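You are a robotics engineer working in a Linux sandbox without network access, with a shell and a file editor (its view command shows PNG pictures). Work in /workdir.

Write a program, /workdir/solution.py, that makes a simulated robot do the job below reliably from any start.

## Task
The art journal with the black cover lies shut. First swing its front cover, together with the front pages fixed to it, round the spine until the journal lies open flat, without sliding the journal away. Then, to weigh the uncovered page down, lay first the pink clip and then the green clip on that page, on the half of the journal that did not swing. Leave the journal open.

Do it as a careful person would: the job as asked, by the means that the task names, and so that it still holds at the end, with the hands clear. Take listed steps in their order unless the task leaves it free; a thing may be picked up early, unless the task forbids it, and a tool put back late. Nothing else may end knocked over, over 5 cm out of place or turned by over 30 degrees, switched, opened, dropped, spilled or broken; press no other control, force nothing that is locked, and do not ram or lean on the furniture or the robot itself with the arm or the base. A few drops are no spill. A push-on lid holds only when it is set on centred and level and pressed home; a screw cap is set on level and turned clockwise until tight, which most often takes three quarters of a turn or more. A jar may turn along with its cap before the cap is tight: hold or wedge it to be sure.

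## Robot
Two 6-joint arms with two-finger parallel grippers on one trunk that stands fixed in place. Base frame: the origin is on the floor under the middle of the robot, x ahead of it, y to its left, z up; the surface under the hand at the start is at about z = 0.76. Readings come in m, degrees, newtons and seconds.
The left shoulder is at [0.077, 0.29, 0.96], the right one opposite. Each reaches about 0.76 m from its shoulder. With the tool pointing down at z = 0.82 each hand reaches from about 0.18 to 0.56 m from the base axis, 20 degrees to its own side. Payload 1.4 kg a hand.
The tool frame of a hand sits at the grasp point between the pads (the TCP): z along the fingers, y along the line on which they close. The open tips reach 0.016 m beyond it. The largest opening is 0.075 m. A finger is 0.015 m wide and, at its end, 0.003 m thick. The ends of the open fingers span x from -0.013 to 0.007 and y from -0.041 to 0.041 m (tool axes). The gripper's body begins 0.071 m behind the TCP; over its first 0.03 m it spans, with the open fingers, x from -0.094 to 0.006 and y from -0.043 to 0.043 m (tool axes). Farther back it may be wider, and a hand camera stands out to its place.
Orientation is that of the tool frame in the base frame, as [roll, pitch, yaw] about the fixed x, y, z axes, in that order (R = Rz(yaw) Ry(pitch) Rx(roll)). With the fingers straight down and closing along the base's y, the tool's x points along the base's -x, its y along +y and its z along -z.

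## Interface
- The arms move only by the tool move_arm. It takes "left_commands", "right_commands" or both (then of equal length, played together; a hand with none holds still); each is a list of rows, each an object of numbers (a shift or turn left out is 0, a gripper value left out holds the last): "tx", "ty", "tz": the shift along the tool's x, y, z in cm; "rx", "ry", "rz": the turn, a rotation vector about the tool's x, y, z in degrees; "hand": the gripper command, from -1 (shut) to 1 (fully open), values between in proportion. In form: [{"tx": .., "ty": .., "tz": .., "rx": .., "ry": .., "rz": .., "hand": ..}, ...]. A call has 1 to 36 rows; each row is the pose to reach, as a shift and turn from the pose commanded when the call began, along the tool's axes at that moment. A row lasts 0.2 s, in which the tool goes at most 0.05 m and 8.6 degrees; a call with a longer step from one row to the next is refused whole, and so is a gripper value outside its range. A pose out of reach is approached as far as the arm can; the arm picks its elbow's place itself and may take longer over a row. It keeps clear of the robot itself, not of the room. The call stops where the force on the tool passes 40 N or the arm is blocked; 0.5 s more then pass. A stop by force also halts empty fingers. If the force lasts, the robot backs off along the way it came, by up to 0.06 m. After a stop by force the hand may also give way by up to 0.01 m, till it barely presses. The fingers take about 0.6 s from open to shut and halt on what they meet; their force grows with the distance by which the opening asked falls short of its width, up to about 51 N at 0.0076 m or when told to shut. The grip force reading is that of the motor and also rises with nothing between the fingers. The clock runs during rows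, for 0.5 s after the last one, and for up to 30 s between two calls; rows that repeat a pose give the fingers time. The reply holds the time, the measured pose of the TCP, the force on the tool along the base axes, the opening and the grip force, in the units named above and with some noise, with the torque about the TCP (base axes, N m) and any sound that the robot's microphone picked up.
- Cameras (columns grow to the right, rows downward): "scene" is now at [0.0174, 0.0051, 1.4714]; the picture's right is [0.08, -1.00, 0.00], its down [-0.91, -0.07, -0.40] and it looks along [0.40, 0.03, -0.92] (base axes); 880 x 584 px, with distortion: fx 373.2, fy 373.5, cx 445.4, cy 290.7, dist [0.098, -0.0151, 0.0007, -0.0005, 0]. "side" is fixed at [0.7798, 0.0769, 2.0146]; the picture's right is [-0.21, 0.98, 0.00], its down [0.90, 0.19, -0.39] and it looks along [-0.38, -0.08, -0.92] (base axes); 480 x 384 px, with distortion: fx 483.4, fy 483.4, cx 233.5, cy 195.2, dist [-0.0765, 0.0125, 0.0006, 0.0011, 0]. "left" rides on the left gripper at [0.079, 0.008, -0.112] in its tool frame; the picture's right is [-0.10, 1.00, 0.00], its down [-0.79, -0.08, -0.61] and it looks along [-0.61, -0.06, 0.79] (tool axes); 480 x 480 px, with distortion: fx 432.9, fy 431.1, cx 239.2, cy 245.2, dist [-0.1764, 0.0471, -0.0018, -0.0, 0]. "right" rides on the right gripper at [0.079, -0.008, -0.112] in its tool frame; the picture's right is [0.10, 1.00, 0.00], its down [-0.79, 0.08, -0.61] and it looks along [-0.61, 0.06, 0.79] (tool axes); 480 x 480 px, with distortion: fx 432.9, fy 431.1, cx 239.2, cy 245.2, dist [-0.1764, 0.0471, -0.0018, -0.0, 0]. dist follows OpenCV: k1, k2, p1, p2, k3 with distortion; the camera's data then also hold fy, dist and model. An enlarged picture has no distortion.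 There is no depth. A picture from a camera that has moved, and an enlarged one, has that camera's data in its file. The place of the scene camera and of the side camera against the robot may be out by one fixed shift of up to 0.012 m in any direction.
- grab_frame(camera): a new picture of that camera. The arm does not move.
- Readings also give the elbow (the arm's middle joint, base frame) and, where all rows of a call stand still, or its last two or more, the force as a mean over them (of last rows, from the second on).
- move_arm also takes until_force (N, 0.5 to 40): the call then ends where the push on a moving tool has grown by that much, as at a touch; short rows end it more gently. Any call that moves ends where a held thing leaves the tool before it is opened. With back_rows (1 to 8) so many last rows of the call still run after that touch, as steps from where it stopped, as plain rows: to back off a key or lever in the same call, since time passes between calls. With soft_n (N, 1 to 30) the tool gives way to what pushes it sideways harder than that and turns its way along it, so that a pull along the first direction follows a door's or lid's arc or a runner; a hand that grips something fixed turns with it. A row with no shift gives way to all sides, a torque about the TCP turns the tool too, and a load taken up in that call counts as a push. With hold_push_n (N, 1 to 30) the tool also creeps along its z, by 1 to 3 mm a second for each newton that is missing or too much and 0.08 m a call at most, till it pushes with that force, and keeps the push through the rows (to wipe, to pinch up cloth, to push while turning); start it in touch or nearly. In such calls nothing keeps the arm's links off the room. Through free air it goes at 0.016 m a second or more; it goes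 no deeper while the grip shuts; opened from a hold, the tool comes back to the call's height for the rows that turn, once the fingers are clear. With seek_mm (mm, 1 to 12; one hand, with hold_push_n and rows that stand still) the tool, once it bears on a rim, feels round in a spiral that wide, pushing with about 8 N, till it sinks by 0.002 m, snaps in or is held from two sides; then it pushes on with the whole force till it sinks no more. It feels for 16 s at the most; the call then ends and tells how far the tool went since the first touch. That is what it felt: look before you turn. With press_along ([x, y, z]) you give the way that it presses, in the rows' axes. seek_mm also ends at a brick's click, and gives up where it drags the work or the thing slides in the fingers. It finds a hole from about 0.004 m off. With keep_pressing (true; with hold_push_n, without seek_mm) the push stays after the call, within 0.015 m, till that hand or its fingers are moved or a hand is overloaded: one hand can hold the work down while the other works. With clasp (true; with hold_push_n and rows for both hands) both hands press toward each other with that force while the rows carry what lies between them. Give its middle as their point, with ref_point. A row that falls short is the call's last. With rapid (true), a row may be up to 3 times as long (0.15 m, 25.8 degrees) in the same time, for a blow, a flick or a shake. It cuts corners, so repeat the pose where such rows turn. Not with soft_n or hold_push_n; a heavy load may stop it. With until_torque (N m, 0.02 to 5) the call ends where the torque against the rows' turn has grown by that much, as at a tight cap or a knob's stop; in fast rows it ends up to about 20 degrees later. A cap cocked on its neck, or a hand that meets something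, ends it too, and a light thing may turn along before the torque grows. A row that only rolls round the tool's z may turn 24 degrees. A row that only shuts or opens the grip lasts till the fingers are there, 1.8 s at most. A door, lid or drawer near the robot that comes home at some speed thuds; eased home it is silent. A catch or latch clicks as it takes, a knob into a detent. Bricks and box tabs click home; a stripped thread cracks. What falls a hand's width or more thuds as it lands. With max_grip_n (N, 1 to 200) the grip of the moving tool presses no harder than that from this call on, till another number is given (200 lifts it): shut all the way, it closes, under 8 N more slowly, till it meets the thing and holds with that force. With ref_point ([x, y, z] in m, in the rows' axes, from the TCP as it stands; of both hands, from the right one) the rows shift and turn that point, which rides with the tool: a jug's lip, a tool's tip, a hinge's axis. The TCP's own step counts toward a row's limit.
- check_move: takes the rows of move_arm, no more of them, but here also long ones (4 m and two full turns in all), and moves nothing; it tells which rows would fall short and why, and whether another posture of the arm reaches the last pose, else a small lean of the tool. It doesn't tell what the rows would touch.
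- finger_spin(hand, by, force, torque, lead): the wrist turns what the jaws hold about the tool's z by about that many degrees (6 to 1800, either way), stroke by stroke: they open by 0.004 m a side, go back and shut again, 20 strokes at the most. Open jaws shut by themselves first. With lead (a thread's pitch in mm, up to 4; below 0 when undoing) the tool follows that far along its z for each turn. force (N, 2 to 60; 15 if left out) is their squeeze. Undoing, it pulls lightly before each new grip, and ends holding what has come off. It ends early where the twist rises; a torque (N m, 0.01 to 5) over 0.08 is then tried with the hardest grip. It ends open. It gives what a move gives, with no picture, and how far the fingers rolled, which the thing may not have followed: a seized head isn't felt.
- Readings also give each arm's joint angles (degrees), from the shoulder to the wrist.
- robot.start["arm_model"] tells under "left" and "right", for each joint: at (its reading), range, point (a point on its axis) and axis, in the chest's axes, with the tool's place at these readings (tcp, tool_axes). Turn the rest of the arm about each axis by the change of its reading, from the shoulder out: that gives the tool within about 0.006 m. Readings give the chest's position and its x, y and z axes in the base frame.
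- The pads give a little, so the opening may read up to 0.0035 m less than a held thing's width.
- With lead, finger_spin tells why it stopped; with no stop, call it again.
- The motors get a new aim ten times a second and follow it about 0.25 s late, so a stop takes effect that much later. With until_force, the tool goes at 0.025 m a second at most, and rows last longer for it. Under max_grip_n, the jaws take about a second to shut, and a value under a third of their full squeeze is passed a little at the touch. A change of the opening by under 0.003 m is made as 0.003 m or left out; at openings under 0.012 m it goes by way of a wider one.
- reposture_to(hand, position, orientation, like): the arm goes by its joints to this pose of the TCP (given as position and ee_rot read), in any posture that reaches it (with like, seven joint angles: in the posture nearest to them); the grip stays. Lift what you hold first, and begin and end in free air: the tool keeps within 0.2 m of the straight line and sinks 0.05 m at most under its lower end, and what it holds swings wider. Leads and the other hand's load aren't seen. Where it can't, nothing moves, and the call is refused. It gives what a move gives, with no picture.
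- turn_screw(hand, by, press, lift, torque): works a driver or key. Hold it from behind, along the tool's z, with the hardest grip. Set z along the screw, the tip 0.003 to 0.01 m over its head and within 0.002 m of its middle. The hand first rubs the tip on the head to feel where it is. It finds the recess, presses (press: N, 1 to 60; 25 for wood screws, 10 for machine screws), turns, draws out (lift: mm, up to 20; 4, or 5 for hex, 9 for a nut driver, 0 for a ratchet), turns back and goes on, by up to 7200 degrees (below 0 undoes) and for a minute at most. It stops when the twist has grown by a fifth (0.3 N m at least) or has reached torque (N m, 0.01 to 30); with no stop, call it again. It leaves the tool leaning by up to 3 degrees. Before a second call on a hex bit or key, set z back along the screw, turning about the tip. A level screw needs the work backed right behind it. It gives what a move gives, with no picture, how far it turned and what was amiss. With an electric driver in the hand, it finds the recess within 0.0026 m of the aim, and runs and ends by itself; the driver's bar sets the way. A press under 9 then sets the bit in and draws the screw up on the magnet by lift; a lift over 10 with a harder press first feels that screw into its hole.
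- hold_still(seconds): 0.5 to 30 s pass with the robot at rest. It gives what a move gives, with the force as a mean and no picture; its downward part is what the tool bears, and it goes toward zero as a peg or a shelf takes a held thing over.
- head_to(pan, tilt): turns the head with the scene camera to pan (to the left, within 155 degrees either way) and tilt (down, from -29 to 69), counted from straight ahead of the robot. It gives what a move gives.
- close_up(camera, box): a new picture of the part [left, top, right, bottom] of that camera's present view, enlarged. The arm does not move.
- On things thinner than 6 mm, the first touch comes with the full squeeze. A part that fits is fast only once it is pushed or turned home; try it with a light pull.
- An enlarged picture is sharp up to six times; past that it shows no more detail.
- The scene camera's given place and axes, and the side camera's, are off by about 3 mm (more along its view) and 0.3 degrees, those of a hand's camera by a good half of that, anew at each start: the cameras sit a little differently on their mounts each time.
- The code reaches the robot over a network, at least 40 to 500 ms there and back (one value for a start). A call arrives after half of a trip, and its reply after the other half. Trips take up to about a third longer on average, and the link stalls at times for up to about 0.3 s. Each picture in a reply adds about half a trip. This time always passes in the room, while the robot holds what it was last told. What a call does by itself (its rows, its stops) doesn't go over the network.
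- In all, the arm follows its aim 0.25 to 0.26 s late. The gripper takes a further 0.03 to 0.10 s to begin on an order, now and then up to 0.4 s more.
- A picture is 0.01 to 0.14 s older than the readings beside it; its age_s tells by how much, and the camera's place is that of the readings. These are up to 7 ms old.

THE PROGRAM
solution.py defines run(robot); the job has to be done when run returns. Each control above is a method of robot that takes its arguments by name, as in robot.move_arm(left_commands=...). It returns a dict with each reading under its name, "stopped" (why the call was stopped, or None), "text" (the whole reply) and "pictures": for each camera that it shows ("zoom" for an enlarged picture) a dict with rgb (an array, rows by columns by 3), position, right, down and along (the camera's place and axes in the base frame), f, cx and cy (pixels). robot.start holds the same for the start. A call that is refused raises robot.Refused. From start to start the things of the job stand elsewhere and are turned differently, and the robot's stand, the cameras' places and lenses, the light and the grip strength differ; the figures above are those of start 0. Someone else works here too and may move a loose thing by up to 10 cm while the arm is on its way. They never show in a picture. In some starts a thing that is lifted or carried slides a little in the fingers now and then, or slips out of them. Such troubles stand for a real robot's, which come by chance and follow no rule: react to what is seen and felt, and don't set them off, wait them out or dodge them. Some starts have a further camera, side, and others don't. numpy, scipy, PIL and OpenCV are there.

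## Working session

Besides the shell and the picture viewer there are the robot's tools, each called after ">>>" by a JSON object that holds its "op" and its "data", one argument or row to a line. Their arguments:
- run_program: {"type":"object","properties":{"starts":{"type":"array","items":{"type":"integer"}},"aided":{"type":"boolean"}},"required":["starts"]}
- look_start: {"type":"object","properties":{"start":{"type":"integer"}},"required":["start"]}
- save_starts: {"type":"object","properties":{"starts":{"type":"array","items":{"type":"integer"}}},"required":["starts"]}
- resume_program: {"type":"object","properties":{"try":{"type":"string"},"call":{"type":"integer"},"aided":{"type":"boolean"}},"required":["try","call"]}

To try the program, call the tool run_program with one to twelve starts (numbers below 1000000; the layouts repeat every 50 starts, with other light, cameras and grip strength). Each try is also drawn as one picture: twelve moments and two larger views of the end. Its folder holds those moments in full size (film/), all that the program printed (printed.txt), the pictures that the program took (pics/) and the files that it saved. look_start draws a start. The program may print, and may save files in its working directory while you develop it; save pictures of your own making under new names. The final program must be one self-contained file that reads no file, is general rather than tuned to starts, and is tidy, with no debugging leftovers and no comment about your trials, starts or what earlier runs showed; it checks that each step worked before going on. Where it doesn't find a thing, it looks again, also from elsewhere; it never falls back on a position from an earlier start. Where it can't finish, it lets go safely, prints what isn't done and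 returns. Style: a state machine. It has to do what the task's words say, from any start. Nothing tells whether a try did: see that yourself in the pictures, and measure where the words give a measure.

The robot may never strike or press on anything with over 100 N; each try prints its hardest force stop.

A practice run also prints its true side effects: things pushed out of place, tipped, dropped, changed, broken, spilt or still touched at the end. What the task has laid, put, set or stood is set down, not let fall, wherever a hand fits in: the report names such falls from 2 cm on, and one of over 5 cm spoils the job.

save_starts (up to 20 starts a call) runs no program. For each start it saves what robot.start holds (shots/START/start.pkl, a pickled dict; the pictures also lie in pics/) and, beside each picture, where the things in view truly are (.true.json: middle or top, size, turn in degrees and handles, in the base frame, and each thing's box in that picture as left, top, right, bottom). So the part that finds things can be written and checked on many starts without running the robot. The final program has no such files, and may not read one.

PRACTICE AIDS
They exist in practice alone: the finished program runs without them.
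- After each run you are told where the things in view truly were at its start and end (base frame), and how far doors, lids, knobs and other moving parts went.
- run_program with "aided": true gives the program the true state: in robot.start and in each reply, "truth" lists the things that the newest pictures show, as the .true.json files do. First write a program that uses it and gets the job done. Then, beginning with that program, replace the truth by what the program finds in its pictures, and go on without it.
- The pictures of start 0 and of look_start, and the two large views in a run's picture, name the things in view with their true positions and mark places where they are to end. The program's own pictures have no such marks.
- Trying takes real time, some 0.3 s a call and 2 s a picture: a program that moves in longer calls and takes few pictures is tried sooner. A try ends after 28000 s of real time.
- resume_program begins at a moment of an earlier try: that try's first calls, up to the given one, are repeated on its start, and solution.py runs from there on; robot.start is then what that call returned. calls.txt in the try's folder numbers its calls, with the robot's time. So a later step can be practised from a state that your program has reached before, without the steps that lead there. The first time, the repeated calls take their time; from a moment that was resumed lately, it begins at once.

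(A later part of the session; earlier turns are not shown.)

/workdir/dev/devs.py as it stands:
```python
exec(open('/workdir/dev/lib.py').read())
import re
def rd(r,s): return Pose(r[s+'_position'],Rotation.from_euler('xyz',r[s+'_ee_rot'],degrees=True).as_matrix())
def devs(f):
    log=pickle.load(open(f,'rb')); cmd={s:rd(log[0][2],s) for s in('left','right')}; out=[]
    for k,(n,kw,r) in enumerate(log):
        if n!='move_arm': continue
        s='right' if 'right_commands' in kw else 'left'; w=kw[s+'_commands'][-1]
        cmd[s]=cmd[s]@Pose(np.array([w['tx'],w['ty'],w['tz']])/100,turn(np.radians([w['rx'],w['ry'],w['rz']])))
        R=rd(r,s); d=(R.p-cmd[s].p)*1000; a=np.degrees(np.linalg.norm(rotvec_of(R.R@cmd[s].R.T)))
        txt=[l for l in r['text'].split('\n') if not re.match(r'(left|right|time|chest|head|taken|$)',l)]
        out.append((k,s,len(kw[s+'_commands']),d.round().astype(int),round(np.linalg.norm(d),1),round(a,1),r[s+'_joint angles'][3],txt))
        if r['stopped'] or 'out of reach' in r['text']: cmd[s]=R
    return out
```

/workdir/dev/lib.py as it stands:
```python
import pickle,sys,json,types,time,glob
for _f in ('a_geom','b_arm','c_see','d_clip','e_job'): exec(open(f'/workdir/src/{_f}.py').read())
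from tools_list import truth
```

```bash
cd /workdir; cat src/a_geom.py src/b_arm.py
```

```text
"""Open the art journal, then weigh its uncovered page down with the pink and the green clip.

One hand lifts the cover by its index tab; the other, or the same where only it can reach, takes the
cover between loosely open fingers and lowers it on the far side. The right hand lays the clips on the page.
The journal's known outline also serves to find the true place of each hand.
All lengths are in metres; angles are in degrees unless a name says otherwise.
"""
from itertools import product

import cv2
import numpy as np
from scipy.optimize import least_squares, minimize
from scipy.spatial import ConvexHull
from scipy.spatial.transform import Rotation

UP = np.array([0.0, 0.0, 1.0])
DESK_Z = 0.76
WORK_AREA = ((0.14, 0.86), (-0.42, 0.32))

# The journal's frame: origin in the middle of the hinge, x to the fore edge,
# y from the tail to the head, z up.
HINGE_Z = 0.7735
COVER_X = (0.003, 0.1351)
PAGE_WIDTH = 0.1325
HALF_LENGTH = 0.108
COVER_TOP = 0.0055
TAB_END = 0.1568
TAB_Y = (-0.0198, -0.0034)
TAB_Z = 0.0036
TAB_MIDDLE = np.array([0.1465, np.mean(TAB_Y), TAB_Z])
FLAT_OPEN = 182.0

# The clips in the order of their laying, with the least tint that counts as their colour.
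CLIP_TINTS = {"pink": 0.13, "green": 0.07}

# The robot's own bulk, with a margin.
PLATE_FRONT, PLATE_TOP = 0.18, 0.875
FOOT_RADIUS = 0.08

# The gripper, in the tool's frame.
FULL_OPENING = 0.075
FORK_OPENING = 0.034
TIP_X, TIP_Z = 0.003, 0.016
TIP_GAP = 0.004  # between the fingertips and what a gripped clip lies on


class Trouble(Exception):
    """A step could not be carried out."""


# ---------------------------------------------------------------- geometry

def unit(vector):
    vector = np.asarray(vector, float)
    return vector / np.linalg.norm(vector)


def turn(rotvec_rad):
    return cv2.Rodrigues(np.asarray(rotvec_rad, float))[0]


def turn_about(axis, degrees):
    return turn(unit(axis) * np.radians(degrees))


def rotvec_of(matrix):
    return Rotation.from_matrix(matrix).as_rotvec()


def level(degrees):
    """The level unit vector with this heading."""
    return np.array([np.cos(np.radians(degrees)), np.sin(np.radians(degrees)), 0.0])


def heading_of(vector):
    return np.degrees(np.arctan2(vector[1], vector[0]))


def tool_axes(heading, lean, roll=0.0):
    """Fingers leaning from straight down towards a heading, then rolled about themselves."""
    down = np.diag([-1.0, 1.0, -1.0])
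    return turn_about(UP, heading) @ turn_about([0, 1, 0], -lean) @ down @ turn_about(UP, roll)


class Pose:
    def __init__(self, p, R):
        self.p, self.R = np.asarray(p, float), np.asarray(R, float)

    @staticmethod
    def placing(own_point, point, R):
        """The pose with axes R that has its own_point at point."""
        return Pose(np.asarray(point) - R @ np.asarray(own_point), R)

    def __call__(self, points):
        return np.asarray(points, float) @ self.R.T + self.p

    def __matmul__(self, other):
        return Pose(self(other.p), self.R @ other.R)

    @property
    def heading(self):
        return heading_of(self.R[:, 0])

    def inverse(self):
        return Pose(-self.R.T @ self.p, self.R.T)

    def shifted(self, shift):
        return Pose(self.p + shift, self.R)

    def towards(self, other, share):
        return Pose(self.p + (other.p - self.p) * share,
                    turn(rotvec_of(other.R @ self.R.T) * share) @ self.R)

    def steps_to(self, other, stride, swing):
        """How many steps of at most this length and angle lead to the other pose."""
        angle = np.degrees(np.linalg.norm(rotvec_of(other.R @ self.R.T)))
        return int(max(1, np.ceil(np.linalg.norm(other.p - self.p) / stride), np.ceil(angle / swing)))


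def cover_pose(journal, angle):
    """The frame of the front cover when it has swung by this angle."""
    return journal @ Pose(np.zeros(3), turn_about([0, -1, 0], angle))


# ---------------------------------------------------------------- arms

class Chain:
    """Kinematics of one arm, over its six moving joints."""
    MOVING = [0, 1, 3, 4, 5, 6]
    LEAST_ELBOW_BEND = 22.0

    def __init__(self, start, side):
        model = start["arm_model"][side]
        chest = Pose(start["chest position"], np.array(start["chest axes"]).T)
        self.home = np.array(model["at"])[self.MOVING]
        self.low, self.high = np.array(model["range"], float)[self.MOVING].T
        self.low[2] = max(self.low[2], self.LEAST_ELBOW_BEND)
        self.points = chest(np.array(model["point"])[self.MOVING])
        self.axes = [unit(chest.R @ axis) for axis in np.array(model["axis"])[self.MOVING]]
        axes = Rotation.from_matrix(np.array(model["tool_axes"]).T).as_matrix()
        self.tool = chest @ Pose(model["tcp"], axes)

    def forward(self, joints):
        """The tool's pose and its Jacobian (per radian)."""
        link, points, axes = Pose(np.zeros(3), np.eye(3)), [], []
        for point, axis, change in zip(self.points, self.axes, np.radians(joints - self.home)):
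            points.append(link(point))
            axes.append(link.R @ axis)
            link = link @ Pose.placing(point, point, turn(axis * change))
        tool = link @ self.tool
        return tool, np.vstack([np.cross(axes, tool.p - np.array(points)).T, np.transpose(axes)])

    def solve(self, pose, near):
        """Joint angles for a pose, regardless of their ranges, or None."""
        joints, weight = np.array(near, float), np.array([1, 1, 1, 0.2, 0.2, 0.2])
        for _ in range(40):
            tool, jacobian = self.forward(joints)
            error = weight * np.r_[pose.p - tool.p, rotvec_of(pose.R @ tool.R.T)]
            if np.linalg.norm(error) < 5e-5:
                return joints
            jacobian = jacobian * weight[:, None]
            step = np.degrees(jacobian.T @ np.linalg.solve(jacobian @ jacobian.T + 2e-5 * np.eye(6), error))
            joints += step * min(1.0, 25.0 / np.abs(step).max())
            joints = np.clip(joints, self.low - 10, self.high + 10)
        return None

    def between(self, start, goal, stride, swing):
        """Even steps from one joint position to another, with a limit to the tool's shift and turn in each."""
        count = 1
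        while True:
            path = list(np.linspace(start, goal, count + 1))
            poses = [self.forward(joints)[0] for joints in path]
            if all(a.steps_to(b, stride, swing) == 1 for a, b in zip(poses, poses[1:])):
                return path[1:]
            count += 1 + count // 6

    def slack(self, joints):
        """The least distance of a joint from the end of its range."""
        return min((joints - self.low).min(), (self.high - joints).min())

    def clears_robot(self, joints):
        """Whether the hand keeps off the plate that bears the arms, and off this arm's foot."""
        points = self.forward(joints)[0](np.vstack(gripper_parts(0.05) + (CAMERA_BOX,)))
        at_plate = (points[:, 0] < PLATE_FRONT) & (points[:, 2] < PLATE_TOP)
        at_foot = np.linalg.norm((points - self.points[0])[:, :2], axis=1) < FOOT_RADIUS
        return not (at_plate | at_foot).any()


class Hand:
    """One arm. Poses going in and out are true ones; the joints' zero errors are allowed for."""
    ROWS_A_CALL = 36
    FRICTION = np.array([0.15, 0.55, 0.35, 0.3, 0.3, 0.25])  # how far each joint trails its command

    def __init__(self, robot, side):
        self.robot, self.side = robot, side
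        self.chain = Chain(robot.start, side)
        self.base = self.chain.points[0]
        self.errors = np.zeros(9)  # six joint zeros (radians) and the base's shift
        self.sightings = []
        self.opening = FULL_OPENING
        self.take_readings(robot.start)
        self.aim = self.command = self.joints  # where the joints are to go, and what they were told
        self.mount = self.read.inverse() @ Camera(robot.start["pictures"][side]).pose

    def take_readings(self, reply):
        axes = Rotation.from_euler("xyz", reply[self.side + "_ee_rot"], degrees=True).as_matrix()
        self.read = Pose(reply[self.side + "_position"], axes)
        self.width = reply[self.side + "_width"]
        self.joints = np.array(reply[self.side + "_joint angles"])[Chain.MOVING]
        exact = self.chain.solve(self.read, self.joints)
        if exact is not None:
            self.joints = exact

    def pose_at(self, joints):
        return self.chain.forward(joints + np.degrees(self.errors[:6]))[0].shifted(self.errors[6:])

    @property
    def pose(self):
        return self.pose_at(self.joints)

    def bearing(self, point):
        return heading_of(point - self.base)

    def joints_for(self, pose, near=None, slack=1.0):
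        """Joint readings at which the tool truly has this pose, or None if it is out of reach."""
        joints = self.chain.solve(pose.shifted(-self.errors[6:]), self.chain.home if near is None else near)
        if joints is None:
            return None
        joints = joints - np.degrees(self.errors[:6])
        return joints if self.chain.slack(joints) >= slack else None

    def reaches(self, *poses, bend=0.0):
        """Whether the hand can take all of these poses, with the elbow bent by at least so much."""
        postures = (self.joints_for(pose, slack=3.0) for pose in poses)
        return all(joints is not None and joints[2] > bend and self.chain.clears_robot(joints) for joints in postures)

    def learn(self, sightings):
        """Work out the errors from pairs of joint readings and the tool's true pose (a Kalman filter)."""
        self.errors, self.sightings = np.zeros(9), sightings
        doubt = np.diag(np.r_[[0.02] * 3, [0.045] * 3, 0.007, 0.007, 0.003] ** 2)
        noise = np.diag(np.r_[[0.0015] * 3, [0.006] * 3] ** 2)
        for joints, measured in sightings:
            believed = self.pose_at(joints)
            effect = np.hstack([self.chain.forward(joints)[1], np.eye(6, 3)])
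            gain = doubt @ effect.T @ np.linalg.inv(effect @ doubt @ effect.T + noise)
            self.errors += gain @ np.r_[measured.p - believed.p, rotvec_of(measured.R @ believed.R.T)]
            doubt = (np.eye(9) - gain @ effect) @ doubt

    def still_picture(self):
        """A picture from the hand's camera once it has stopped swaying, which the motors' readings do not show."""
        camera = None
        for _ in range(6):
            earlier, camera = camera, Camera(self.robot.grab_frame(camera=self.side)["pictures"][self.side])
            if earlier is not None and camera.sway_since(earlier) < 2.0:
                break
        return camera

    def look(self):
        """A picture from the hand's camera, with its true pose and the hand masked out."""
        camera = self.still_picture()
        joints = self.chain.solve(camera.pose @ self.mount.inverse(), self.joints)
        if joints is not None:
            self.joints = joints
        camera.pose = self.pose @ self.mount
        for part in gripper_parts(self.width):
            outline = cv2.convexHull(camera.project(self.pose(part)).astype(np.int32))
            cv2.fillConvexPoly(camera.hidden, outline, 1)
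        return camera

    def play(self, path, opening=None, **options):
        """Run through joint positions, leading each joint by its friction."""
        if opening is not None:
            self.opening = opening
        commands = [self.command]
        for joints in path:
            drag = np.clip(commands[-1] - self.aim + 10 * (joints - self.aim), -self.FRICTION, self.FRICTION)
            commands += self.chain.between(commands[-1], joints + drag, 0.048, 8.4)
            self.aim = joints
        for first in range(1, len(commands), self.ROWS_A_CALL):
            self.send(commands[first:first + self.ROWS_A_CALL], **options)

    def send(self, commands, **options):
        """One call of the robot, with a row for each joint position."""
        origin, rows = self.chain.forward(self.command)[0].inverse(), []
        grip = float(np.clip(2 * self.opening / FULL_OPENING - 1, -1, 1))
        for joints in commands:
            step = origin @ self.chain.forward(joints)[0]
            numbers = np.r_[step.p * 100, np.degrees(rotvec_of(step.R))].tolist()
            rows.append(dict(zip(("tx", "ty", "tz", "rx", "ry", "rz"), numbers), hand=grip))
        try:
            reply = self.robot.move_arm(**{self.side + "_commands": rows}, **options)
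        except self.robot.Refused as refusal:
            self.aim = self.command
            raise Trouble(f"a move of the {self.side} arm was refused: {refusal}") from refusal
        self.take_readings(reply)
        self.command = commands[-1]
        far_off = self.strays(0.04, 9.0)
        if reply["stopped"] or far_off or "out of reach" in reply["text"]:
            self.aim = self.command = self.joints
        if reply["stopped"] or far_off:
            raise Trouble(f"the {self.side} arm stopped: {reply['stopped'] or 'it fell short'}")

    def strays(self, distance, angle):
        return self.chain.forward(self.command)[0].steps_to(self.read, distance, angle) > 1

    def travel(self, pose, opening=None):
        """Go through free air by the joints; if the arm ends up astray, go on from where it is."""
        goal = self.joints_for(pose)
        if goal is None:
            raise Trouble(f"the {self.side} arm cannot reach {np.round(pose.p, 3)}")
        for _ in range(2):
            self.play(self.chain.between(self.aim, goal, 0.04, 7.0), opening)
            if not self.strays(0.015, 2.4):
                break
            self.aim = self.command = self.joints

    def follow(self, poses, stride=0.02, lead=False):
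        """Go in straight lines through the poses; with lead, aim ahead by as much as the arm now trails."""
        ahead = np.clip(self.aim - self.joints, -2.0, 2.0) if lead else 0.0
        path, joints = [], self.aim - ahead
        last = self.pose_at(joints)
        for pose in poses:
            count = last.steps_to(pose, stride, 5.6)
            for step in range(1, count + 1):
                joints = self.joints_for(last.towards(pose, step / count), joints, slack=-1.0)
                if joints is None:
                    raise Trouble(f"the {self.side} arm cannot reach {np.round(pose.p, 3)}")
                path.append(joints + ahead)
            last = pose
        self.play(path)

    def settle(self, pose, within):
        """Make up for what is left of the joints' lag by aiming beyond the pose."""
        goal = self.joints_for(pose, self.joints, slack=-1.0)
        for _ in range(2):
            if goal is not None and np.linalg.norm(self.pose.p - pose.p) > within:
                self.play([self.aim + np.clip(0.8 * (goal - self.joints), -0.8, 0.8)])

    def set_opening(self, opening, **options):
        self.play([self.aim] * 3, opening, **options)

    def retreat(self, shift):
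        """Make as much of a straight move as is in reach."""
        poses = [self.pose.shifted(shift * share) for share in (1.0, 0.75, 0.5, 0.25, 0.0)]
        self.follow([next(filter(self.reaches, poses), poses[-1])], 0.012)

    def withdraw(self, distance):
        self.retreat(-distance * self.pose.R[:, 2])

    def park(self):
        """Wait high up on this arm's own side, out of the scene camera's view."""
        heading = 25 if self.side == "left" else -25
        pose = Pose(np.r_[self.base[:2], 1.0] + 0.26 * level(heading), tool_axes(heading, 5))
        if np.linalg.norm(self.pose.p - pose.p) > 0.04:
            self.travel(pose, FULL_OPENING)

    def viewpoints(self, target, headings, distance=0.34):
        """For each heading, the steepest pose at an easy reach with the target in clear view beyond the fingers."""
        focus = self.mount.p + unit([-0.36, 0, 0.93]) * distance
        for heading in headings:
            poses = (Pose.placing(focus, target, tool_axes(heading, lean)) for lean in range(20, 50, 5))
            pose = next((pose for pose in poses if self.reaches(pose, bend=46)), None)
            if pose is not None:
                yield pose


CAMERA_BOX = np.array([(x, y, z) for x in (0.06, 0.1) for y in (-0.03, 0.03) for z in (-0.135, -0.1)])


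def gripper_parts(width):
    """Convex point sets, in the tool's frame, that enclose the fingers, their rail and the body."""
    finger = np.array([(0.010, -0.002, 0.019), (-0.004, -0.003, 0.019), (0.010, 0.006, 0.019),
                       (0.012, 0.031, -0.05), (0.012, 0.031, -0.065), (0.012, -0.002, -0.065),
                       (-0.004, 0.005, 0.019), (-0.09, -0.002, -0.05), (-0.09, 0.018, -0.05),
                       (-0.09, -0.002, -0.07)]) + [0, width / 2, 0]
    rail = np.array([(x, y, z) for x in (0.01, 0.0) for y in np.linspace(-0.06, 0.06, 5) for z in (-0.059, -0.1)])
    body = np.array([(x, y, z) for x in (-0.094, 0.006) for y in (-0.043, 0.043) for z in (-0.071, -0.101)])
    return finger, finger * [1, -1, 1], rail, body


def clearance(poses, width, points):
    """How far the points stay outside the gripper at all of these poses (at least)."""
    local = np.vstack([pose.inverse()(points) for pose in poses])
    faces = [ConvexHull(part).equations for part in gripper_parts(width) + (CAMERA_BOX,)]
    return min((local @ face[:, :3].T + face[:, 3]).max(1).min() for face in faces)
```

```bash
cd /workdir; cat src/c_see.py src/d_clip.py; cat src/z_dev.py; cat dev/t2.py dev/sum.py
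```

```text
# ---------------------------------------------------------------- pictures

class Camera:
    def __init__(self, picture):
        axes = np.column_stack([picture["right"], picture["down"], picture["along"]])
        self.pose = Pose(picture["position"], Rotation.from_matrix(axes).as_matrix())
        self.matrix = np.array([[picture["f"], 0, picture["cx"]],
                                [0, picture.get("fy", picture["f"]), picture["cy"]], [0, 0, 1.0]])
        self.distortion = np.array(picture.get("dist", np.zeros(5)), float)
        self.rgb = cv2.GaussianBlur(np.asarray(picture["rgb"], np.float32), (0, 0), 0.8)
        self.size = np.array(self.rgb.shape[1::-1])
        self.hidden = np.zeros(self.rgb.shape[:2], np.uint8)

    def project(self, points):
        local = (np.reshape(points, (-1, 3)) - self.pose.p) @ self.pose.R
        x, y = np.clip(local[:, :2] / np.maximum(local[:, 2:], 1e-3), -2, 2).T
        k1, k2, p1, p2, k3 = self.distortion
        r2 = x * x + y * y
        bend = 1 + r2 * (k1 + r2 * (k2 + r2 * k3))
        bent = np.column_stack([x * bend + 2 * p1 * x * y + p2 * (r2 + 2 * x * x),
                                y * bend + 2 * p2 * x * y + p1 * (r2 + 2 * y * y)])
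        return bent * np.diag(self.matrix)[:2] + self.matrix[:2, 2]

    def rays(self, pixels):
        flat = cv2.undistortPoints(np.reshape(pixels, (-1, 1, 2)).astype(float), self.matrix, self.distortion)
        return np.column_stack([flat[:, 0], np.ones(len(flat))]) @ self.pose.R.T

    def at_height(self, pixels, z):
        rays = self.rays(pixels)
        return self.pose.p + rays * ((z - self.pose.p[2]) / np.minimum(rays[:, 2:], -1e-3))

    def pixel_size(self, point):
        """The width that a pixel covers at this point's distance."""
        return (point - self.pose.p) @ self.pose.R[:, 2] / self.matrix[0, 0]

    def shows(self, pixels):
        inside = ((pixels > 2) & (pixels < self.size - 3)).all(-1)
        return inside & (sample(self.hidden, pixels) == 0)

    def sway_since(self, earlier):
        """By how many pixels the upper part of the view, beyond the fingers, has moved."""
        before, now = (camera.rgb[:self.size[1] * 2 // 5].mean(2) for camera in (earlier, self))
        shift, match = cv2.phaseCorrelate(before, now, cv2.createHanningWindow(now.shape[::-1], cv2.CV_32F))
        return np.hypot(*shift) if match > 0.25 else np.inf

    def teal(self):
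        return (self.rgb[..., 1:].min(2) - self.rgb[..., 0]) / (self.rgb.mean(2) + 15)


def sample(image, pixels):
    grid = np.reshape(pixels, (1, -1, 2)).astype(np.float32)
    values = cv2.remap(image, grid, None, cv2.INTER_LINEAR, borderMode=cv2.BORDER_REPLICATE)
    return values.reshape(np.shape(pixels)[:-1] + image.shape[2:])


def blobs(mask, least):
    """The pixels (column, row) of each connected patch of a mask."""
    count, labels, stats, _ = cv2.connectedComponentsWithStats(mask.astype(np.uint8))
    return [np.argwhere(labels == n)[:, ::-1] for n in range(1, count) if stats[n, cv2.CC_STAT_AREA] >= least]


def climb(score, step):
    """The three numbers near zero that give the highest score, and that score."""
    result = minimize(lambda change: -score(change), np.zeros(3), method="Nelder-Mead",
                      options={"initial_simplex": step * np.eye(4, 3), "xatol": 0.15, "fatol": 0.002})
    return result.x, -result.fun


def tab_spots(camera):
    """The middle pixels of the teal patches that might be the tab."""
    return [patch.mean(0) for patch in blobs(camera.teal() > 0.12, 15)]


# ---------------------------------------------------------------- the journal

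class Outline:
    """Points on the edges of the front cover and its tab, in the cover's frame."""

    def __init__(self):
        (spine, fore), half, top = COVER_X, HALF_LENGTH, COVER_TOP
        edges = [((spine, 0.008 - half, top), (spine, half - 0.008, top), (-1, 0, 0), 20),
                 ((fore, 0.016 - half, top), (fore, half - 0.016, top), (1, 0, 0), 20),
                 ((spine + 0.008, -half, top), (fore - 0.016, -half, top), (0, -1, 0), 14),
                 ((spine + 0.012, half, top), (fore - 0.03, half, top), (0, 1, 0), 10),
                 ((TAB_END, TAB_Y[0] + 0.002, TAB_Z), (TAB_END, TAB_Y[1] - 0.002, TAB_Z), (1, 0, 0), 6),
                 ((TAB_END - 0.013, TAB_Y[0], TAB_Z), (TAB_END - 0.002, TAB_Y[0], TAB_Z), (0, -1, 0), 5),
                 ((TAB_END - 0.013, TAB_Y[1], TAB_Z), (TAB_END - 0.002, TAB_Y[1], TAB_Z), (0, 1, 0), 5)]
        counts = [edge[3] for edge in edges]
        self.points = np.vstack([np.linspace(a, b, count) for a, b, _, count in edges])
        self.outward = np.repeat([edge[2] for edge in edges], counts, axis=0).astype(float)
        self.edge = np.repeat(np.arange(len(edges)), counts)
        self.on_tab = self.edge >= 4

    def find_edges(self, camera, teal, pose, reach):
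        """Scan outward across each edge; gives point numbers, found pixels and the edges' normals."""
        pixels = camera.project(pose(self.points))
        along = camera.project(pose(self.points + 1e-3 * np.cross(UP, self.outward))) - pixels
        along /= np.linalg.norm(along, axis=1, keepdims=True) + 1e-9
        normals = along[:, ::-1] * [1, -1]
        scales = (normals * (camera.project(pose(self.points + 1e-3 * self.outward)) - pixels)).sum(1) * 1e3
        normals *= np.sign(scales)[:, None]
        numbers, found = [], []
        for n, on_tab in enumerate(self.on_tab):
            span = np.clip(abs(scales[n]) * (min(reach, 0.006) if on_tab else reach), 4, 80) + 3
            line = pixels[n] + np.arange(-span, span, 0.5)[:, None] * normals[n]
            shown = camera.shows(line)
            if shown.sum() < 10:
                continue
            band = line[:, None] + np.arange(-2, 3)[:, None] * along[n]
            colours, first = sample(camera.rgb, band).mean(1), int(np.argmax(shown))
            if on_tab:
                tint = sample(teal, band).mean(1)
                first = int(np.argmax(tint[:len(tint) // 2]))
                beyond = (tint < tint[first] / 2) & (tint[first] > 0.1)
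            else:
                cover = colours[first:first + 6].mean(0)
                grey = np.ptp(cover) < 0.35 * cover.mean()
                beyond = grey & (np.linalg.norm(colours - cover, axis=1) > 0.3 * cover.mean() + 4)
            if not beyond[first:].any():
                continue
            slope = np.linalg.norm(np.gradient(colours, axis=0), axis=1)
            near = max(0, first + int(np.argmax(beyond[first:])) - 3)
            peak = near + int(np.argmax(slope[near:near + 7]))
            if 3 <= peak < len(line) - 3 and shown[peak - 3:peak + 3].all():
                weights = slope[peak - 2:peak + 3] - slope[peak - 2:peak + 3].min() + 1e-6
                numbers.append(n)
                found.append(weights @ line[peak - 2:peak + 3] / weights.sum())
        return np.array(numbers, int), np.reshape(found, (-1, 2)), normals[numbers]

    def fit(self, camera, guess, doubt, reach, spine=True):
        """The cover's pose near a guess, or None. doubt: how far it may shift, tip (rad) and turn (rad).

        The tab and the fore edge have to be seen, and with spine the edge along the hinge as well.
        """
        teal, change = camera.teal(), np.zeros(6)
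        stiffness = 0.5 / np.array([doubt[0]] * 3 + [doubt[1]] * 2 + [doubt[2]])

        def changed(change):
            return Pose.placing(TAB_MIDDLE, guess(TAB_MIDDLE) + change[:3], turn(change[3:]) @ guess.R)

        def misses(change):
            across = ((camera.project(changed(change)(self.points[numbers])) - found) * normals).sum(1)
            return np.r_[across, change * stiffness]

        for reach in (reach, 0.6 * reach, min(0.6 * reach, 0.006), 0.003, 0.002):
            numbers, found, normals = self.find_edges(camera, teal, changed(change), reach)
            if len(numbers) < 15:
                return None
            result = least_squares(misses, change, loss="soft_l1" if reach > 0.01 else "cauchy",
                                   f_scale=max(0.7, 150 * reach), x_scale=[1e-3] * 3 + [1e-2] * 3)
            change = result.x
        good = np.bincount(self.edge[numbers[np.abs(result.fun[:-6]) < 1.2]], minlength=7)
        if (spine and good[0] < 5) or good[1] < 5 or good[4:].sum() < 6 or good.sum() < 0.7 * len(numbers):
            return None
        return changed(change)


OUTLINE = Outline()


def guess_journal(camera):
    """Poses of a shut journal, best first: a dark, even, grey rectangle next to a teal tab."""
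    grid = np.array([(x, y, COVER_TOP) for x in np.linspace(0.01, 0.128, 8) for y in np.linspace(-0.1, 0.1, 11)])
    rim = (OUTLINE.points + 0.006 * OUTLINE.outward)[~OUTLINE.on_tab]
    guesses = []
    for spot in tab_spots(camera):
        tab = camera.at_height(spot, HINGE_Z + TAB_Z)[0]
        options = []
        for heading in range(0, 360, 3):
            pose = Pose.placing(TAB_MIDDLE, tab, turn_about(UP, heading))
            inside = sample(camera.rgb, camera.project(pose(grid)))
            cover = np.median(inside, axis=0)
            scale = cover.mean() + 10
            uneven = np.minimum(np.linalg.norm(inside - cover, axis=1) / scale, 1).mean()
            around = sample(camera.rgb, camera.project(pose(rim))) - cover
            contrast = np.minimum(np.linalg.norm(around, axis=1) / scale, 0.8).mean()
            options.append((contrast - 2 * uneven - np.ptp(cover) / scale, pose))
        guesses.append(max(options, key=lambda option: option[0]))
    return [pose for score, pose in sorted(guesses, key=lambda guess: -guess[0]) if score > -0.3]


def sight_journal(camera, expected, doubt, reach, spine=True):
    """The shut journal's pose in a hand's picture, starting from the tab nearest to its expected place."""
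    tab = expected(TAB_MIDDLE)
    pixel = camera.project(tab)[0]
    for spot in sorted(tab_spots(camera), key=lambda spot: np.linalg.norm(spot - pixel))[:2]:
        swing = turn(np.cross(unit(tab - camera.pose.p), unit(camera.rays(spot)[0])))
        swung = Pose.placing(camera.pose.p, camera.pose.p, swing) @ expected
        for guess in (swung, expected.shifted(swung(TAB_MIDDLE) - tab)):
            pose = OUTLINE.fit(camera, guess, doubt, reach, spine)
            if pose is not None:
                return pose
    return None


def tab_angle(camera, journal):
    """How far the cover has swung, going by its tab, or None if the tab is not on its arc."""
    angles = np.arange(-5, 100)
    arc = np.array([cover_pose(journal, angle)(TAB_MIDDLE) for angle in angles])
    found = []
    for spot in tab_spots(camera):
        misses = np.linalg.norm(np.cross(arc - camera.pose.p, unit(camera.rays(spot)[0])), axis=1)
        found.append((misses.min(), angles[misses.argmin()]))
    miss, angle = min(found, default=(np.inf, None))
    return angle if miss < 0.015 else None


def spread_rim(margin):
    """Points on the four sides of the open journal, this far outside its pages."""
    x, y, along = PAGE_WIDTH + margin, HALF_LENGTH + margin, np.linspace(-0.88, 0.88, 20)
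    sides = [np.column_stack([np.full(20, sign * x), along * HALF_LENGTH]) for sign in (1, -1)]
    sides += [np.column_stack([along * PAGE_WIDTH, np.full(20, sign * y)]) for sign in (1, -1)]
    flat = np.vstack(sides)
    return np.column_stack([flat, np.minimum(flat[:, 0], 0) * np.sin(np.radians(FLAT_OPEN - 180))])


def find_open_journal(camera):
    """The pose of a journal that lies open flat (a light rectangle with the tab beyond it), or None."""
    paper = cv2.morphologyEx(camera.rgb.min(2), cv2.MORPH_CLOSE, np.ones((5, 5)))
    open_tab = turn_about([0, -1, 0], FLAT_OPEN) @ TAB_MIDDLE
    wide, narrow = ((spread_rim(-margin), spread_rim(margin)) for margin in (0.008, 0.004))

    def contrast(pose, rims):
        inside, outside = (sample(paper, camera.project(pose(rim))) for rim in rims)
        return np.clip((inside - outside) / (np.median(inside) + 10), -0.4, 0.4)

    def moved(pose, change):
        return pose @ Pose([change[0] / 1000, change[1] / 1000, 0], turn_about(UP, change[2] / 2))

    for spot in tab_spots(camera):
        tab = camera.at_height(spot, HINGE_Z + open_tab[2])[0]
        guesses = (Pose.placing(open_tab, tab, turn_about(UP, heading)) for heading in range(0, 360, 2))
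        guess = max(guesses, key=lambda pose: contrast(pose, wide).mean())
        if contrast(guess, wide).mean() < 0.15:
            continue
        pose = moved(guess, climb(lambda change: contrast(moved(guess, change), narrow).mean(), 3.0)[0])
        sides = np.median(contrast(pose, narrow).reshape(4, -1), axis=1)
        if sides.min() > 0.08 and np.linalg.norm(pose(open_tab) - tab) < 0.012:
            return pose
    return None


def journal_points(journal, is_open):
    """Points on the top of the journal, for keeping the fingers off it."""
    half = np.array([(x, y, 0) for x in np.linspace(0, 0.138, 24) for y in np.linspace(-0.11, 0.11, 37)])
    parts = [half, half * [-1, 1, 1]] if is_open else [half + UP * COVER_TOP, OUTLINE.points[OUTLINE.on_tab]]
    return journal(np.vstack(parts))


def on_page(journal, points, margin=0.0):
    """Whether all of the points are over the unswung half, at least this far from its edges."""
    x, y, _ = journal.inverse()(np.reshape(points, (-1, 3))).T
    return bool(np.all((x > margin) & (x < PAGE_WIDTH - margin) & (np.abs(y) < HALF_LENGTH - margin)))


# ---------------------------------------------------------------- the clips

class Clip:
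    """A clip lying on its lower plate or on its side. Its frame: origin beneath its middle, x to its mouth."""
    THICKNESS = 0.003
    STATIONS = np.array([-31.5, -29.5, -24, -16, -5, 6, 20, 26.5, 30.5, 32.5]) / 1000
    HALF_WIDTHS = np.array([2, 5.5, 8.3, 8.2, 6, 6.7, 10, 9, 6, 1.5]) / 1000
    ON_ITS_SIDE = Pose.placing([0, 0, 0.009], [0, 0, 0.01], turn_about([1, 0, 0], 90) @ turn_about([0, 1, 0], -11))

    def __init__(self, pose, on_its_side=False):
        self.pose, self.on_its_side = pose, on_its_side
        rim = np.column_stack([self.STATIONS, self.HALF_WIDTHS, np.zeros(10)])
        plate = np.vstack([rim, rim[::-1] * [1, -1, 1]])
        jaw = Pose([0.001, 0, 0.0175], turn_about([0, 1, 0], 22))(plate)
        post = np.array([(-0.009, 0, 0), (-0.003, 0, 0), (-0.003, 0, 0.018), (-0.009, 0, 0.02)])
        faces = [plate + UP * 0.001, jaw, post + [0, 0.003, 0], post - [0, 0.003, 0]]
        self.faces = [self.ON_ITS_SIDE(face) for face in faces] if on_its_side else faces

    @property
    def points(self):
        return self.pose(np.vstack(self.faces))

    def draw(self, camera, pose, corner, shape):
        """The clip's silhouette at a pose, in the part of the picture that begins at a corner."""
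        picture = np.zeros(shape, np.uint8)
        pixels = np.round((camera.project(pose(np.vstack(self.faces))) - corner) * 16).astype(np.int32)
        stroke = max(1, round(self.THICKNESS / camera.pixel_size(pose.p) - 1))
        for outline in np.split(pixels, np.cumsum([len(face) for face in self.faces[:-1]])):
            cv2.fillPoly(picture, [outline], 1, shift=4)
            cv2.polylines(picture, [outline], True, 1, stroke, shift=4)
        return picture > 0

    def fit(self, camera, patch):
        """Slide and turn the clip until it covers a patch of pixels; gives their overlap (0 to 1)."""
        border = int(0.03 / camera.pixel_size(self.pose.p))
        low, high = np.maximum(patch.min(0) - border, 0), np.minimum(patch.max(0) + border, camera.size)
        visible = camera.hidden[low[1]:high[1], low[0]:high[0]] == 0
        wanted = np.zeros_like(visible)
        wanted[patch[:, 1] - low[1], patch[:, 0] - low[0]] = True

        def moved(change):
            return self.pose @ Pose([change[0] / 1000, change[1] / 1000, 0], turn_about(UP, 2 * change[2]))

        def overlap(change):
            drawn = self.draw(camera, moved(change), low, visible.shape) & visible
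            return np.count_nonzero(drawn & wanted) / np.count_nonzero(drawn | wanted)

        for step in (5.0, 1.5):
            change, score = climb(overlap, step)
            self.pose = moved(change)
        return score


def clip_tint(camera, colour):
    red, green, blue = np.moveaxis(camera.rgb, 2, 0)
    if colour == "pink":
        tint = np.minimum(red - green, 3 * (blue - green)) / 2.5
    else:
        tint = green - np.maximum(red, blue)
    return tint / (camera.rgb.mean(2) + 15)


def find_clip(camera, colour, journal):
    """The clip of this colour in a picture, or None."""
    tint = clip_tint(camera, colour) * (camera.hidden == 0)
    coloured = cv2.morphologyEx((tint > CLIP_TINTS[colour]).astype(np.uint8), cv2.MORPH_CLOSE, np.ones((5, 5)))
    found = []
    for patch in blobs(coloured & (camera.hidden == 0), 60):
        ground = camera.at_height(patch[::len(patch) // 400 + 1], DESK_Z + 0.012)
        floor = HINGE_Z if on_page(journal, ground.mean(0)) else DESK_Z
        ground = camera.at_height(patch[::len(patch) // 400 + 1], floor + 0.012)
        middle = np.r_[ground.mean(0)[:2], floor]
        within = all(low < value < high for value, (low, high) in zip(middle, WORK_AREA))
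        area = len(patch) * camera.pixel_size(middle) ** 2
        if not within or not 3e-4 < area < 3e-3 or np.percentile(tint[patch[:, 1], patch[:, 0]], 85) < 0.22:
            continue
        axis = heading_of(np.linalg.eigh(np.cov(ground[:, :2].T))[1][:, 1])
        for on_its_side in (False, True):
            for heading in (axis, axis + 180):
                clip = Clip(Pose(middle, turn_about(UP, heading)), on_its_side)
                found.append((clip.fit(camera, patch) - 0.03 * on_its_side, clip))
    score, clip = max(found, key=lambda entry: entry[0], default=(0, None))
    return clip if score > 0.6 else None

import pickle, traceback, re, builtins
def print(*a):
    with open('spy.txt', 'a') as f: builtins.print(*a, file=f)
    if a and isinstance(a[0], str) and a[0].startswith(('Trouble', 'Not done', 'Traceback')): builtins.print(*a)
class Spy:
    def __init__(s, robot):
        s.r = robot; s.start = robot.start; s.Refused = robot.Refused; s.log = [('start', {}, robot.start)]; s.n = 0; s.old = {}; s.T = {}; s.t = 0
    def changed(s, name, v):
        o = s.old.get(name)
        if o is None: return True
        if 'clip' in name: return np.linalg.norm(np.subtract(o[0], v[0])) > 0.004 or abs(o[1] - v[1]) > 6 or abs(o[2] - v[2]) > 4
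        if 'front' in name: return abs(o[0] - v[0]) > 2 or np.linalg.norm(np.subtract(o[1], v[1])) > 0.002
        return o != v
    def __getattr__(s, name):
        def call(**kw):
            r = getattr(s.r, name)(**kw); s.n += 1
            s.log.append((name, kw, r)); s.t = r.get('time', s.t)
            if r.get('stopped'): print('  #', s.n, 'STOP', r['stopped'])
            for l in r['text'].split('\n'):
                if not re.match(r'(left|right|time|chest|head|taken|[\d.]+ times|$)', l): print('  #', s.n, 'TEXT', l[:200])
            if 'truth' in r:
                for t in r.get('truth', []):
                    s.T[t['name']] = t
                    if t['name'] in ('journal front pages', 'written journal page', 'blank journal page'): v = (t['now'], t['pivot']) if 'front' in t['name'] else round(t['now'])
                    elif t['name'] in ('pink clip', 'green clip'): v = (t['centre'], t['yaw'], t['tilt'])
                    else: continue
                    if v == 0 and t['name'] not in s.old: continue
                    if s.changed(t['name'], v) and (r.get('pictures') or 'journal' in t['name'] or r.get('stopped')): print('  #', s.n, t['name'].split()[0], v); s.old[t['name']] = v
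            return r
        return call
def mm(v): return np.round(np.asarray(v) * 1000, 1)
def run(robot):
    spy = Spy(robot)
    def wrap(name):
        f = getattr(Job, name)
        def g(self, *a):
            print(f'[{spy.n} t{spy.t:.0f}] {name}')
            r = f(self, *a)
            if name == 'calibrate':
                for h in (self.left, self.right): print('  cal', np.degrees(h.errors[:6]).round(1), mm(h.errors[6:]))
            if name == 'plan_opening': print('  way', self.way and (self.way.alone, self.way.end, self.way.skew, self.way.slant), self.colour)
            if name == 'plan_move': print('  move', self.colour, self.lean, mm(self.journal.inverse()(self.spot)))
            if name in ('hook', 'lift', 'slide_along'): print('  tip', mm(self.near_journal.inverse()(self.way.hooking.pose(self.way.tip))), 'tabshift', mm(self.journal.inverse()(self.near_journal(TAB_MIDDLE)) - TAB_MIDDLE), self.angle)
            if name == 'lift' and PEEK: self.left.look()
            if name == 'pick':
                c = self.clips[self.colour]; t = spy.T.get(self.colour + ' clip')
                print('  width', self.right.width, 'tip in clip', mm(c.pose.inverse()(self.right.pose([TIP_X + 0.003, 0, TIP_Z]))), 'side', c.on_its_side, 'err', t and mm(c.pose.p - t['centre'])[:2])
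                if PEEK: self.right.look()
            return r
        g.__name__ = name
        setattr(Job, name, g)
    for name in 'survey calibrate plan_opening hook lift take_over slide_along lay_open plan_move pick carry free_fork lower_cover put_down back_off search'.split(): wrap(name)
    st = Job.sight_tab
    def sight_tab(self, *a):
        st(self, *a)
        print('  sight', spy.n, mm(self.journal.inverse()(self.near_journal(TAB_MIDDLE)) - TAB_MIDDLE), np.degrees(rotvec_of(self.journal.R.T @ self.near_journal.R)).round(1), self.way.hooking.joints.round(), np.degrees(self.way.hooking.errors[:6]).round(1))
    Job.sight_tab = sight_tab
    lg = Job.let_go
    def let_go(self):
        print('  release: width', self.right.width, 'tip z', mm(self.right.pose([TIP_X + 0.003, 0, TIP_Z])[2] - HINGE_Z))
        spy.grab_frame(camera='right')
        return lg(self)
    Job.let_go = let_go
    sw = Camera.sway_since
    def sway_since(self, earlier):
        r = sw(self, earlier); print('  sway', spy.n, round(float(r), 1)); return r
    Camera.sway_since = sway_since
    Job.MOST_SURVEYS = 8
    try: Job(spy).run()
    except Exception: print(traceback.format_exc())
    pickle.dump(spy.log, open('log.pkl', 'wb'))
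PEEK = False
exec(open('dev/lib.py').read())
for i in range(40):
    s=pickle.load(open(f'shots/{i}/start.pkl','rb')); T=truth(i); J=Pose(T['journal front pages']['pivot'],turn_about(UP,T['art journal']['yaw']))
    j=Job(types.SimpleNamespace(start=s)); j.journal=J
    j.clips={n:Clip(Pose(np.r_[T[n+' clip']['centre'][:2],DESK_Z],turn_about(UP,T[n+' clip']['yaw']))) for n in CLIP_TINTS}
    t0=time.time(); o=f'{i} '
    try:
        for _ in range(3):
            r=j.plan_opening()
            if r==j.hook: w=j.way; o+=f'way {w.alone:d} {w.end} {w.skew} {w.slant} room {min(w.room(J,c) for c in j.clips.values())*1000:.0f}'; break
            j.plan_move(); o+=f'aside {j.colour} {(J.inverse()(j.spot)[:2]*1000).round()} of {len(j.spots)} lean {j.lean}; '
            j.clips[j.colour]=Clip(Pose(j.spot,turn_about(UP,j.right.bearing(j.spot))))
    except Trouble as t: o+=str(t)
    o+=' t%.1f'%(time.time()-t0)
    j.is_open=True
    for n in CLIP_TINTS:
        j.next_clip()
        try:
            j.plan_move(); _,g,op=j.choose_grasp(j.clips[n],j.lean)
            room=clearance([g],op,np.vstack([journal_points(J,True)]+[c.points for c in j.other_clips()]))
            r2=clearance([j.release],0.045,np.vstack([c.points for c in j.other_clips()]))
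            o+=f' | {n} lean {j.lean} room {room*1000:.0f},{r2*1000:.0f} {(J.inverse()(j.spot)[:2]*1000).round()}'
            j.clips[n]=Clip(Pose(j.spot,turn_about(UP,j.right.bearing(j.spot)))); j.laid+=1; j.leans_tried=[]
        except Trouble as t: o+=str(t)
    print(o)
exec(open('/workdir/dev/lib.py').read())
import re
for f in sorted(glob.glob(f'runs/{sys.argv[1]}*/log.pkl')):
    log=pickle.load(open(f,'rb')); T={}; first={}
    for name,kw,rep in log:
        for t in rep.get('truth',[]) or []:
            T[t['name']]=t; first.setdefault(t['name'],t)
    J=Pose(T['journal front pages']['pivot'],turn_about(UP,T['art journal']['yaw']))
    spy=open(f.replace('log.pkl','spy.txt')).read()
    rel=re.findall(r'tip z (\S+)',spy); tips=re.findall(r'tip in clip \[([^\]]*)\]',spy)
    print(f[5:-8],'slide',np.round(np.linalg.norm(np.subtract(T['art journal']['centre'],first['art journal']['centre']))*1000),[((J.inverse()(T[n+' clip']['centre'])*1000).round().astype(int).tolist(),T[n+' clip']['tilt']) for n in CLIP_TINTS],'rel',rel,'tips',[' '.join(t.split()) for t in tips],'hook',re.findall(r'  tip \[([^\]]*)\]',spy)[:1],'Trouble',spy.count('Trouble'))
```

```bash
cd /workdir; ls runs | cut -c1-3 | uniq -c | tail -12; python dev/sum.py 026; python dev/sum.py 029; python dev/sum.py 030; cat dev/trace.py
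```

```text
     10 018
      9 019
     10 020
      1 021
      2 023
      3 024
      2 025
      2 026
      8 027
      1 028
      6 029
      6 030
026_start36 slide 6.0 [([100, -66, 11], 2), ([36, -56, 9], 2)] rel ['-7.4', '7.8', '11.5'] tips ['4.9 -1.1 1.', '1.3 -1.9 4.1', '-1.9 -0.2 4.1'] hook ['147.1  -7.   -7.9'] Trouble 0
026_start86 slide 2.0 [([95, -59, 10], 1), ([34, -49, 9], 1)] rel ['-7.0', '5.9', '12.0'] tips ['2.6 -1. 4.7', '-1.3 -2.7 4.', '-1.6 1.2 5.8'] hook ['149.4  -7.9  -7. '] Trouble 0
029_start186 slide 0.0 [([-17, -285, -4], 0), ([-56, -64, -4], 0)] rel [] tips [] hook [] Trouble 8
029_start281 slide 7.0 [([79, 38, 8], 1), ([83, -43, 7], 1)] rel ['6.6', '8.9'] tips ['-0.7 0. 4.8', '-2.5 -0.8 5.2'] hook ['144.2 -12.7  -7.4'] Trouble 0
029_start283 slide 1.0 [([78, 43, 8], 1), ([82, -38, 7], 1)] rel ['7.6', '5.9'] tips ['0.8 -0.5 3.8', '-0.6 0.4 4.2'] hook ['145.5 -12.1  -7.3'] Trouble 0
029_start286 slide 2.0 [([97, -57, 10], 2), ([33, -50, 9], 2)] rel ['-6.5', '6.0', '3.9'] tips ['0.3 1. 4.6', '0.6 -0.8 3.3', '-1.2 0.2 4.'] hook ['150.9  -7.5  -5.3'] Trouble 0
029_start305 slide 1.0 [([83, 42, 8], 1), ([82, -37, 7], 1)] rel ['5.3', '3.9'] tips ['4.4 3.9 3.2', '-5.4 -1.5 2.8'] hook ['145.4 -12.8  -7.4'] Trouble 0
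029_start311 slide 0.0 [([82, 40, 8], 1), ([85, -38, 7], 1)] rel ['4.7', '5.6'] tips ['1. 1.9 3.6', '1.9 -2.3 4.2'] hook ['144.7 -13.3  -8. '] Trouble 0
030_start186 slide 23.0 [([17, -289, -4], 0), ([148, -206, -1], 7)] rel ['-6.4'] tips ['0.1 1.7 5.2'] hook ['141.  -14.  -10.6'] Trouble 8
030_start336 slide 27.0 [([94, -62, 11], 2), ([31, -53, 9], 2)] rel ['-5.0', '9.0', '6.3'] tips ['-0.3 -0.9 6.1', '-0.6 -0.3 5.2', '-1.9 2. 6.6'] hook ['143.   -7.9  -8.3'] Trouble 2
030_start351 slide 3.0 [([82, 44, 8], 1), ([86, -37, 7], 1)] rel ['7.8', '11.9'] tips ['-3.3 -1.6 6.1', '3.4 3.2 6.2', '3.4 -0.4 4.1'] hook ['145.9 -10.1  -6. '] Trouble 2
030_start356 slide 16.0 [([77, 42, 8], 1), ([78, -36, 7], 1)] rel ['11.4', '4.1', '8.9'] tips ['-6. 2.7 4.1', '6.7 -0.7 3.7', '0.3 0.7 2.9'] hook ['146.3 -11.9  -7.3'] Trouble 2
030_start373 slide 6.0 [([80, 41, 8], 1), ([88, -39, 7], 1)] rel ['5.6', '5.4'] tips ['1.2 1.3 1.2', '-2. 0.8 4.2'] hook ['144.3 -11.9  -5.1'] Trouble 1
030_start386 slide 12.0 [([97, -61, 11], 2), ([35, -51, 9], 2)] rel ['-6.9', '4.3', '4.8'] tips ['-2.1 1.6 4.6', '1.4 0.3 2.9', '1.7 -0.5 5.'] hook ['145.7  -9.2  -7.1'] Trouble 0
exec(open('/workdir/dev/devs.py').read())
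run,a,b=sys.argv[1],int(sys.argv[2]),int(sys.argv[3])
spy=open(f'runs/{run}/spy.txt').read(); st=[(int(a),b) for a,b in re.findall(r'\[(\d+) t\d+\] (\w+)',spy)]
log=pickle.load(open(f'runs/{run}/log.pkl','rb'))
for k,s,n,d,nd,ang,e,txt in devs(f'runs/{run}/log.pkl'):
    r=log[k][2]
    if a<=k<=b: print(k,[b for q,b in st if q<k][-1],s[0],n,'dev',d,ang,'pos',np.round(np.array(r[s+'_position'])*1000).astype(int),'q',np.array(r[s+'_joint angles'])[[0,1,3,4,5,6]].round().astype(int),'F',np.round(r[s+'_wrist_force']).astype(int),[t[:40] for t in txt])
```

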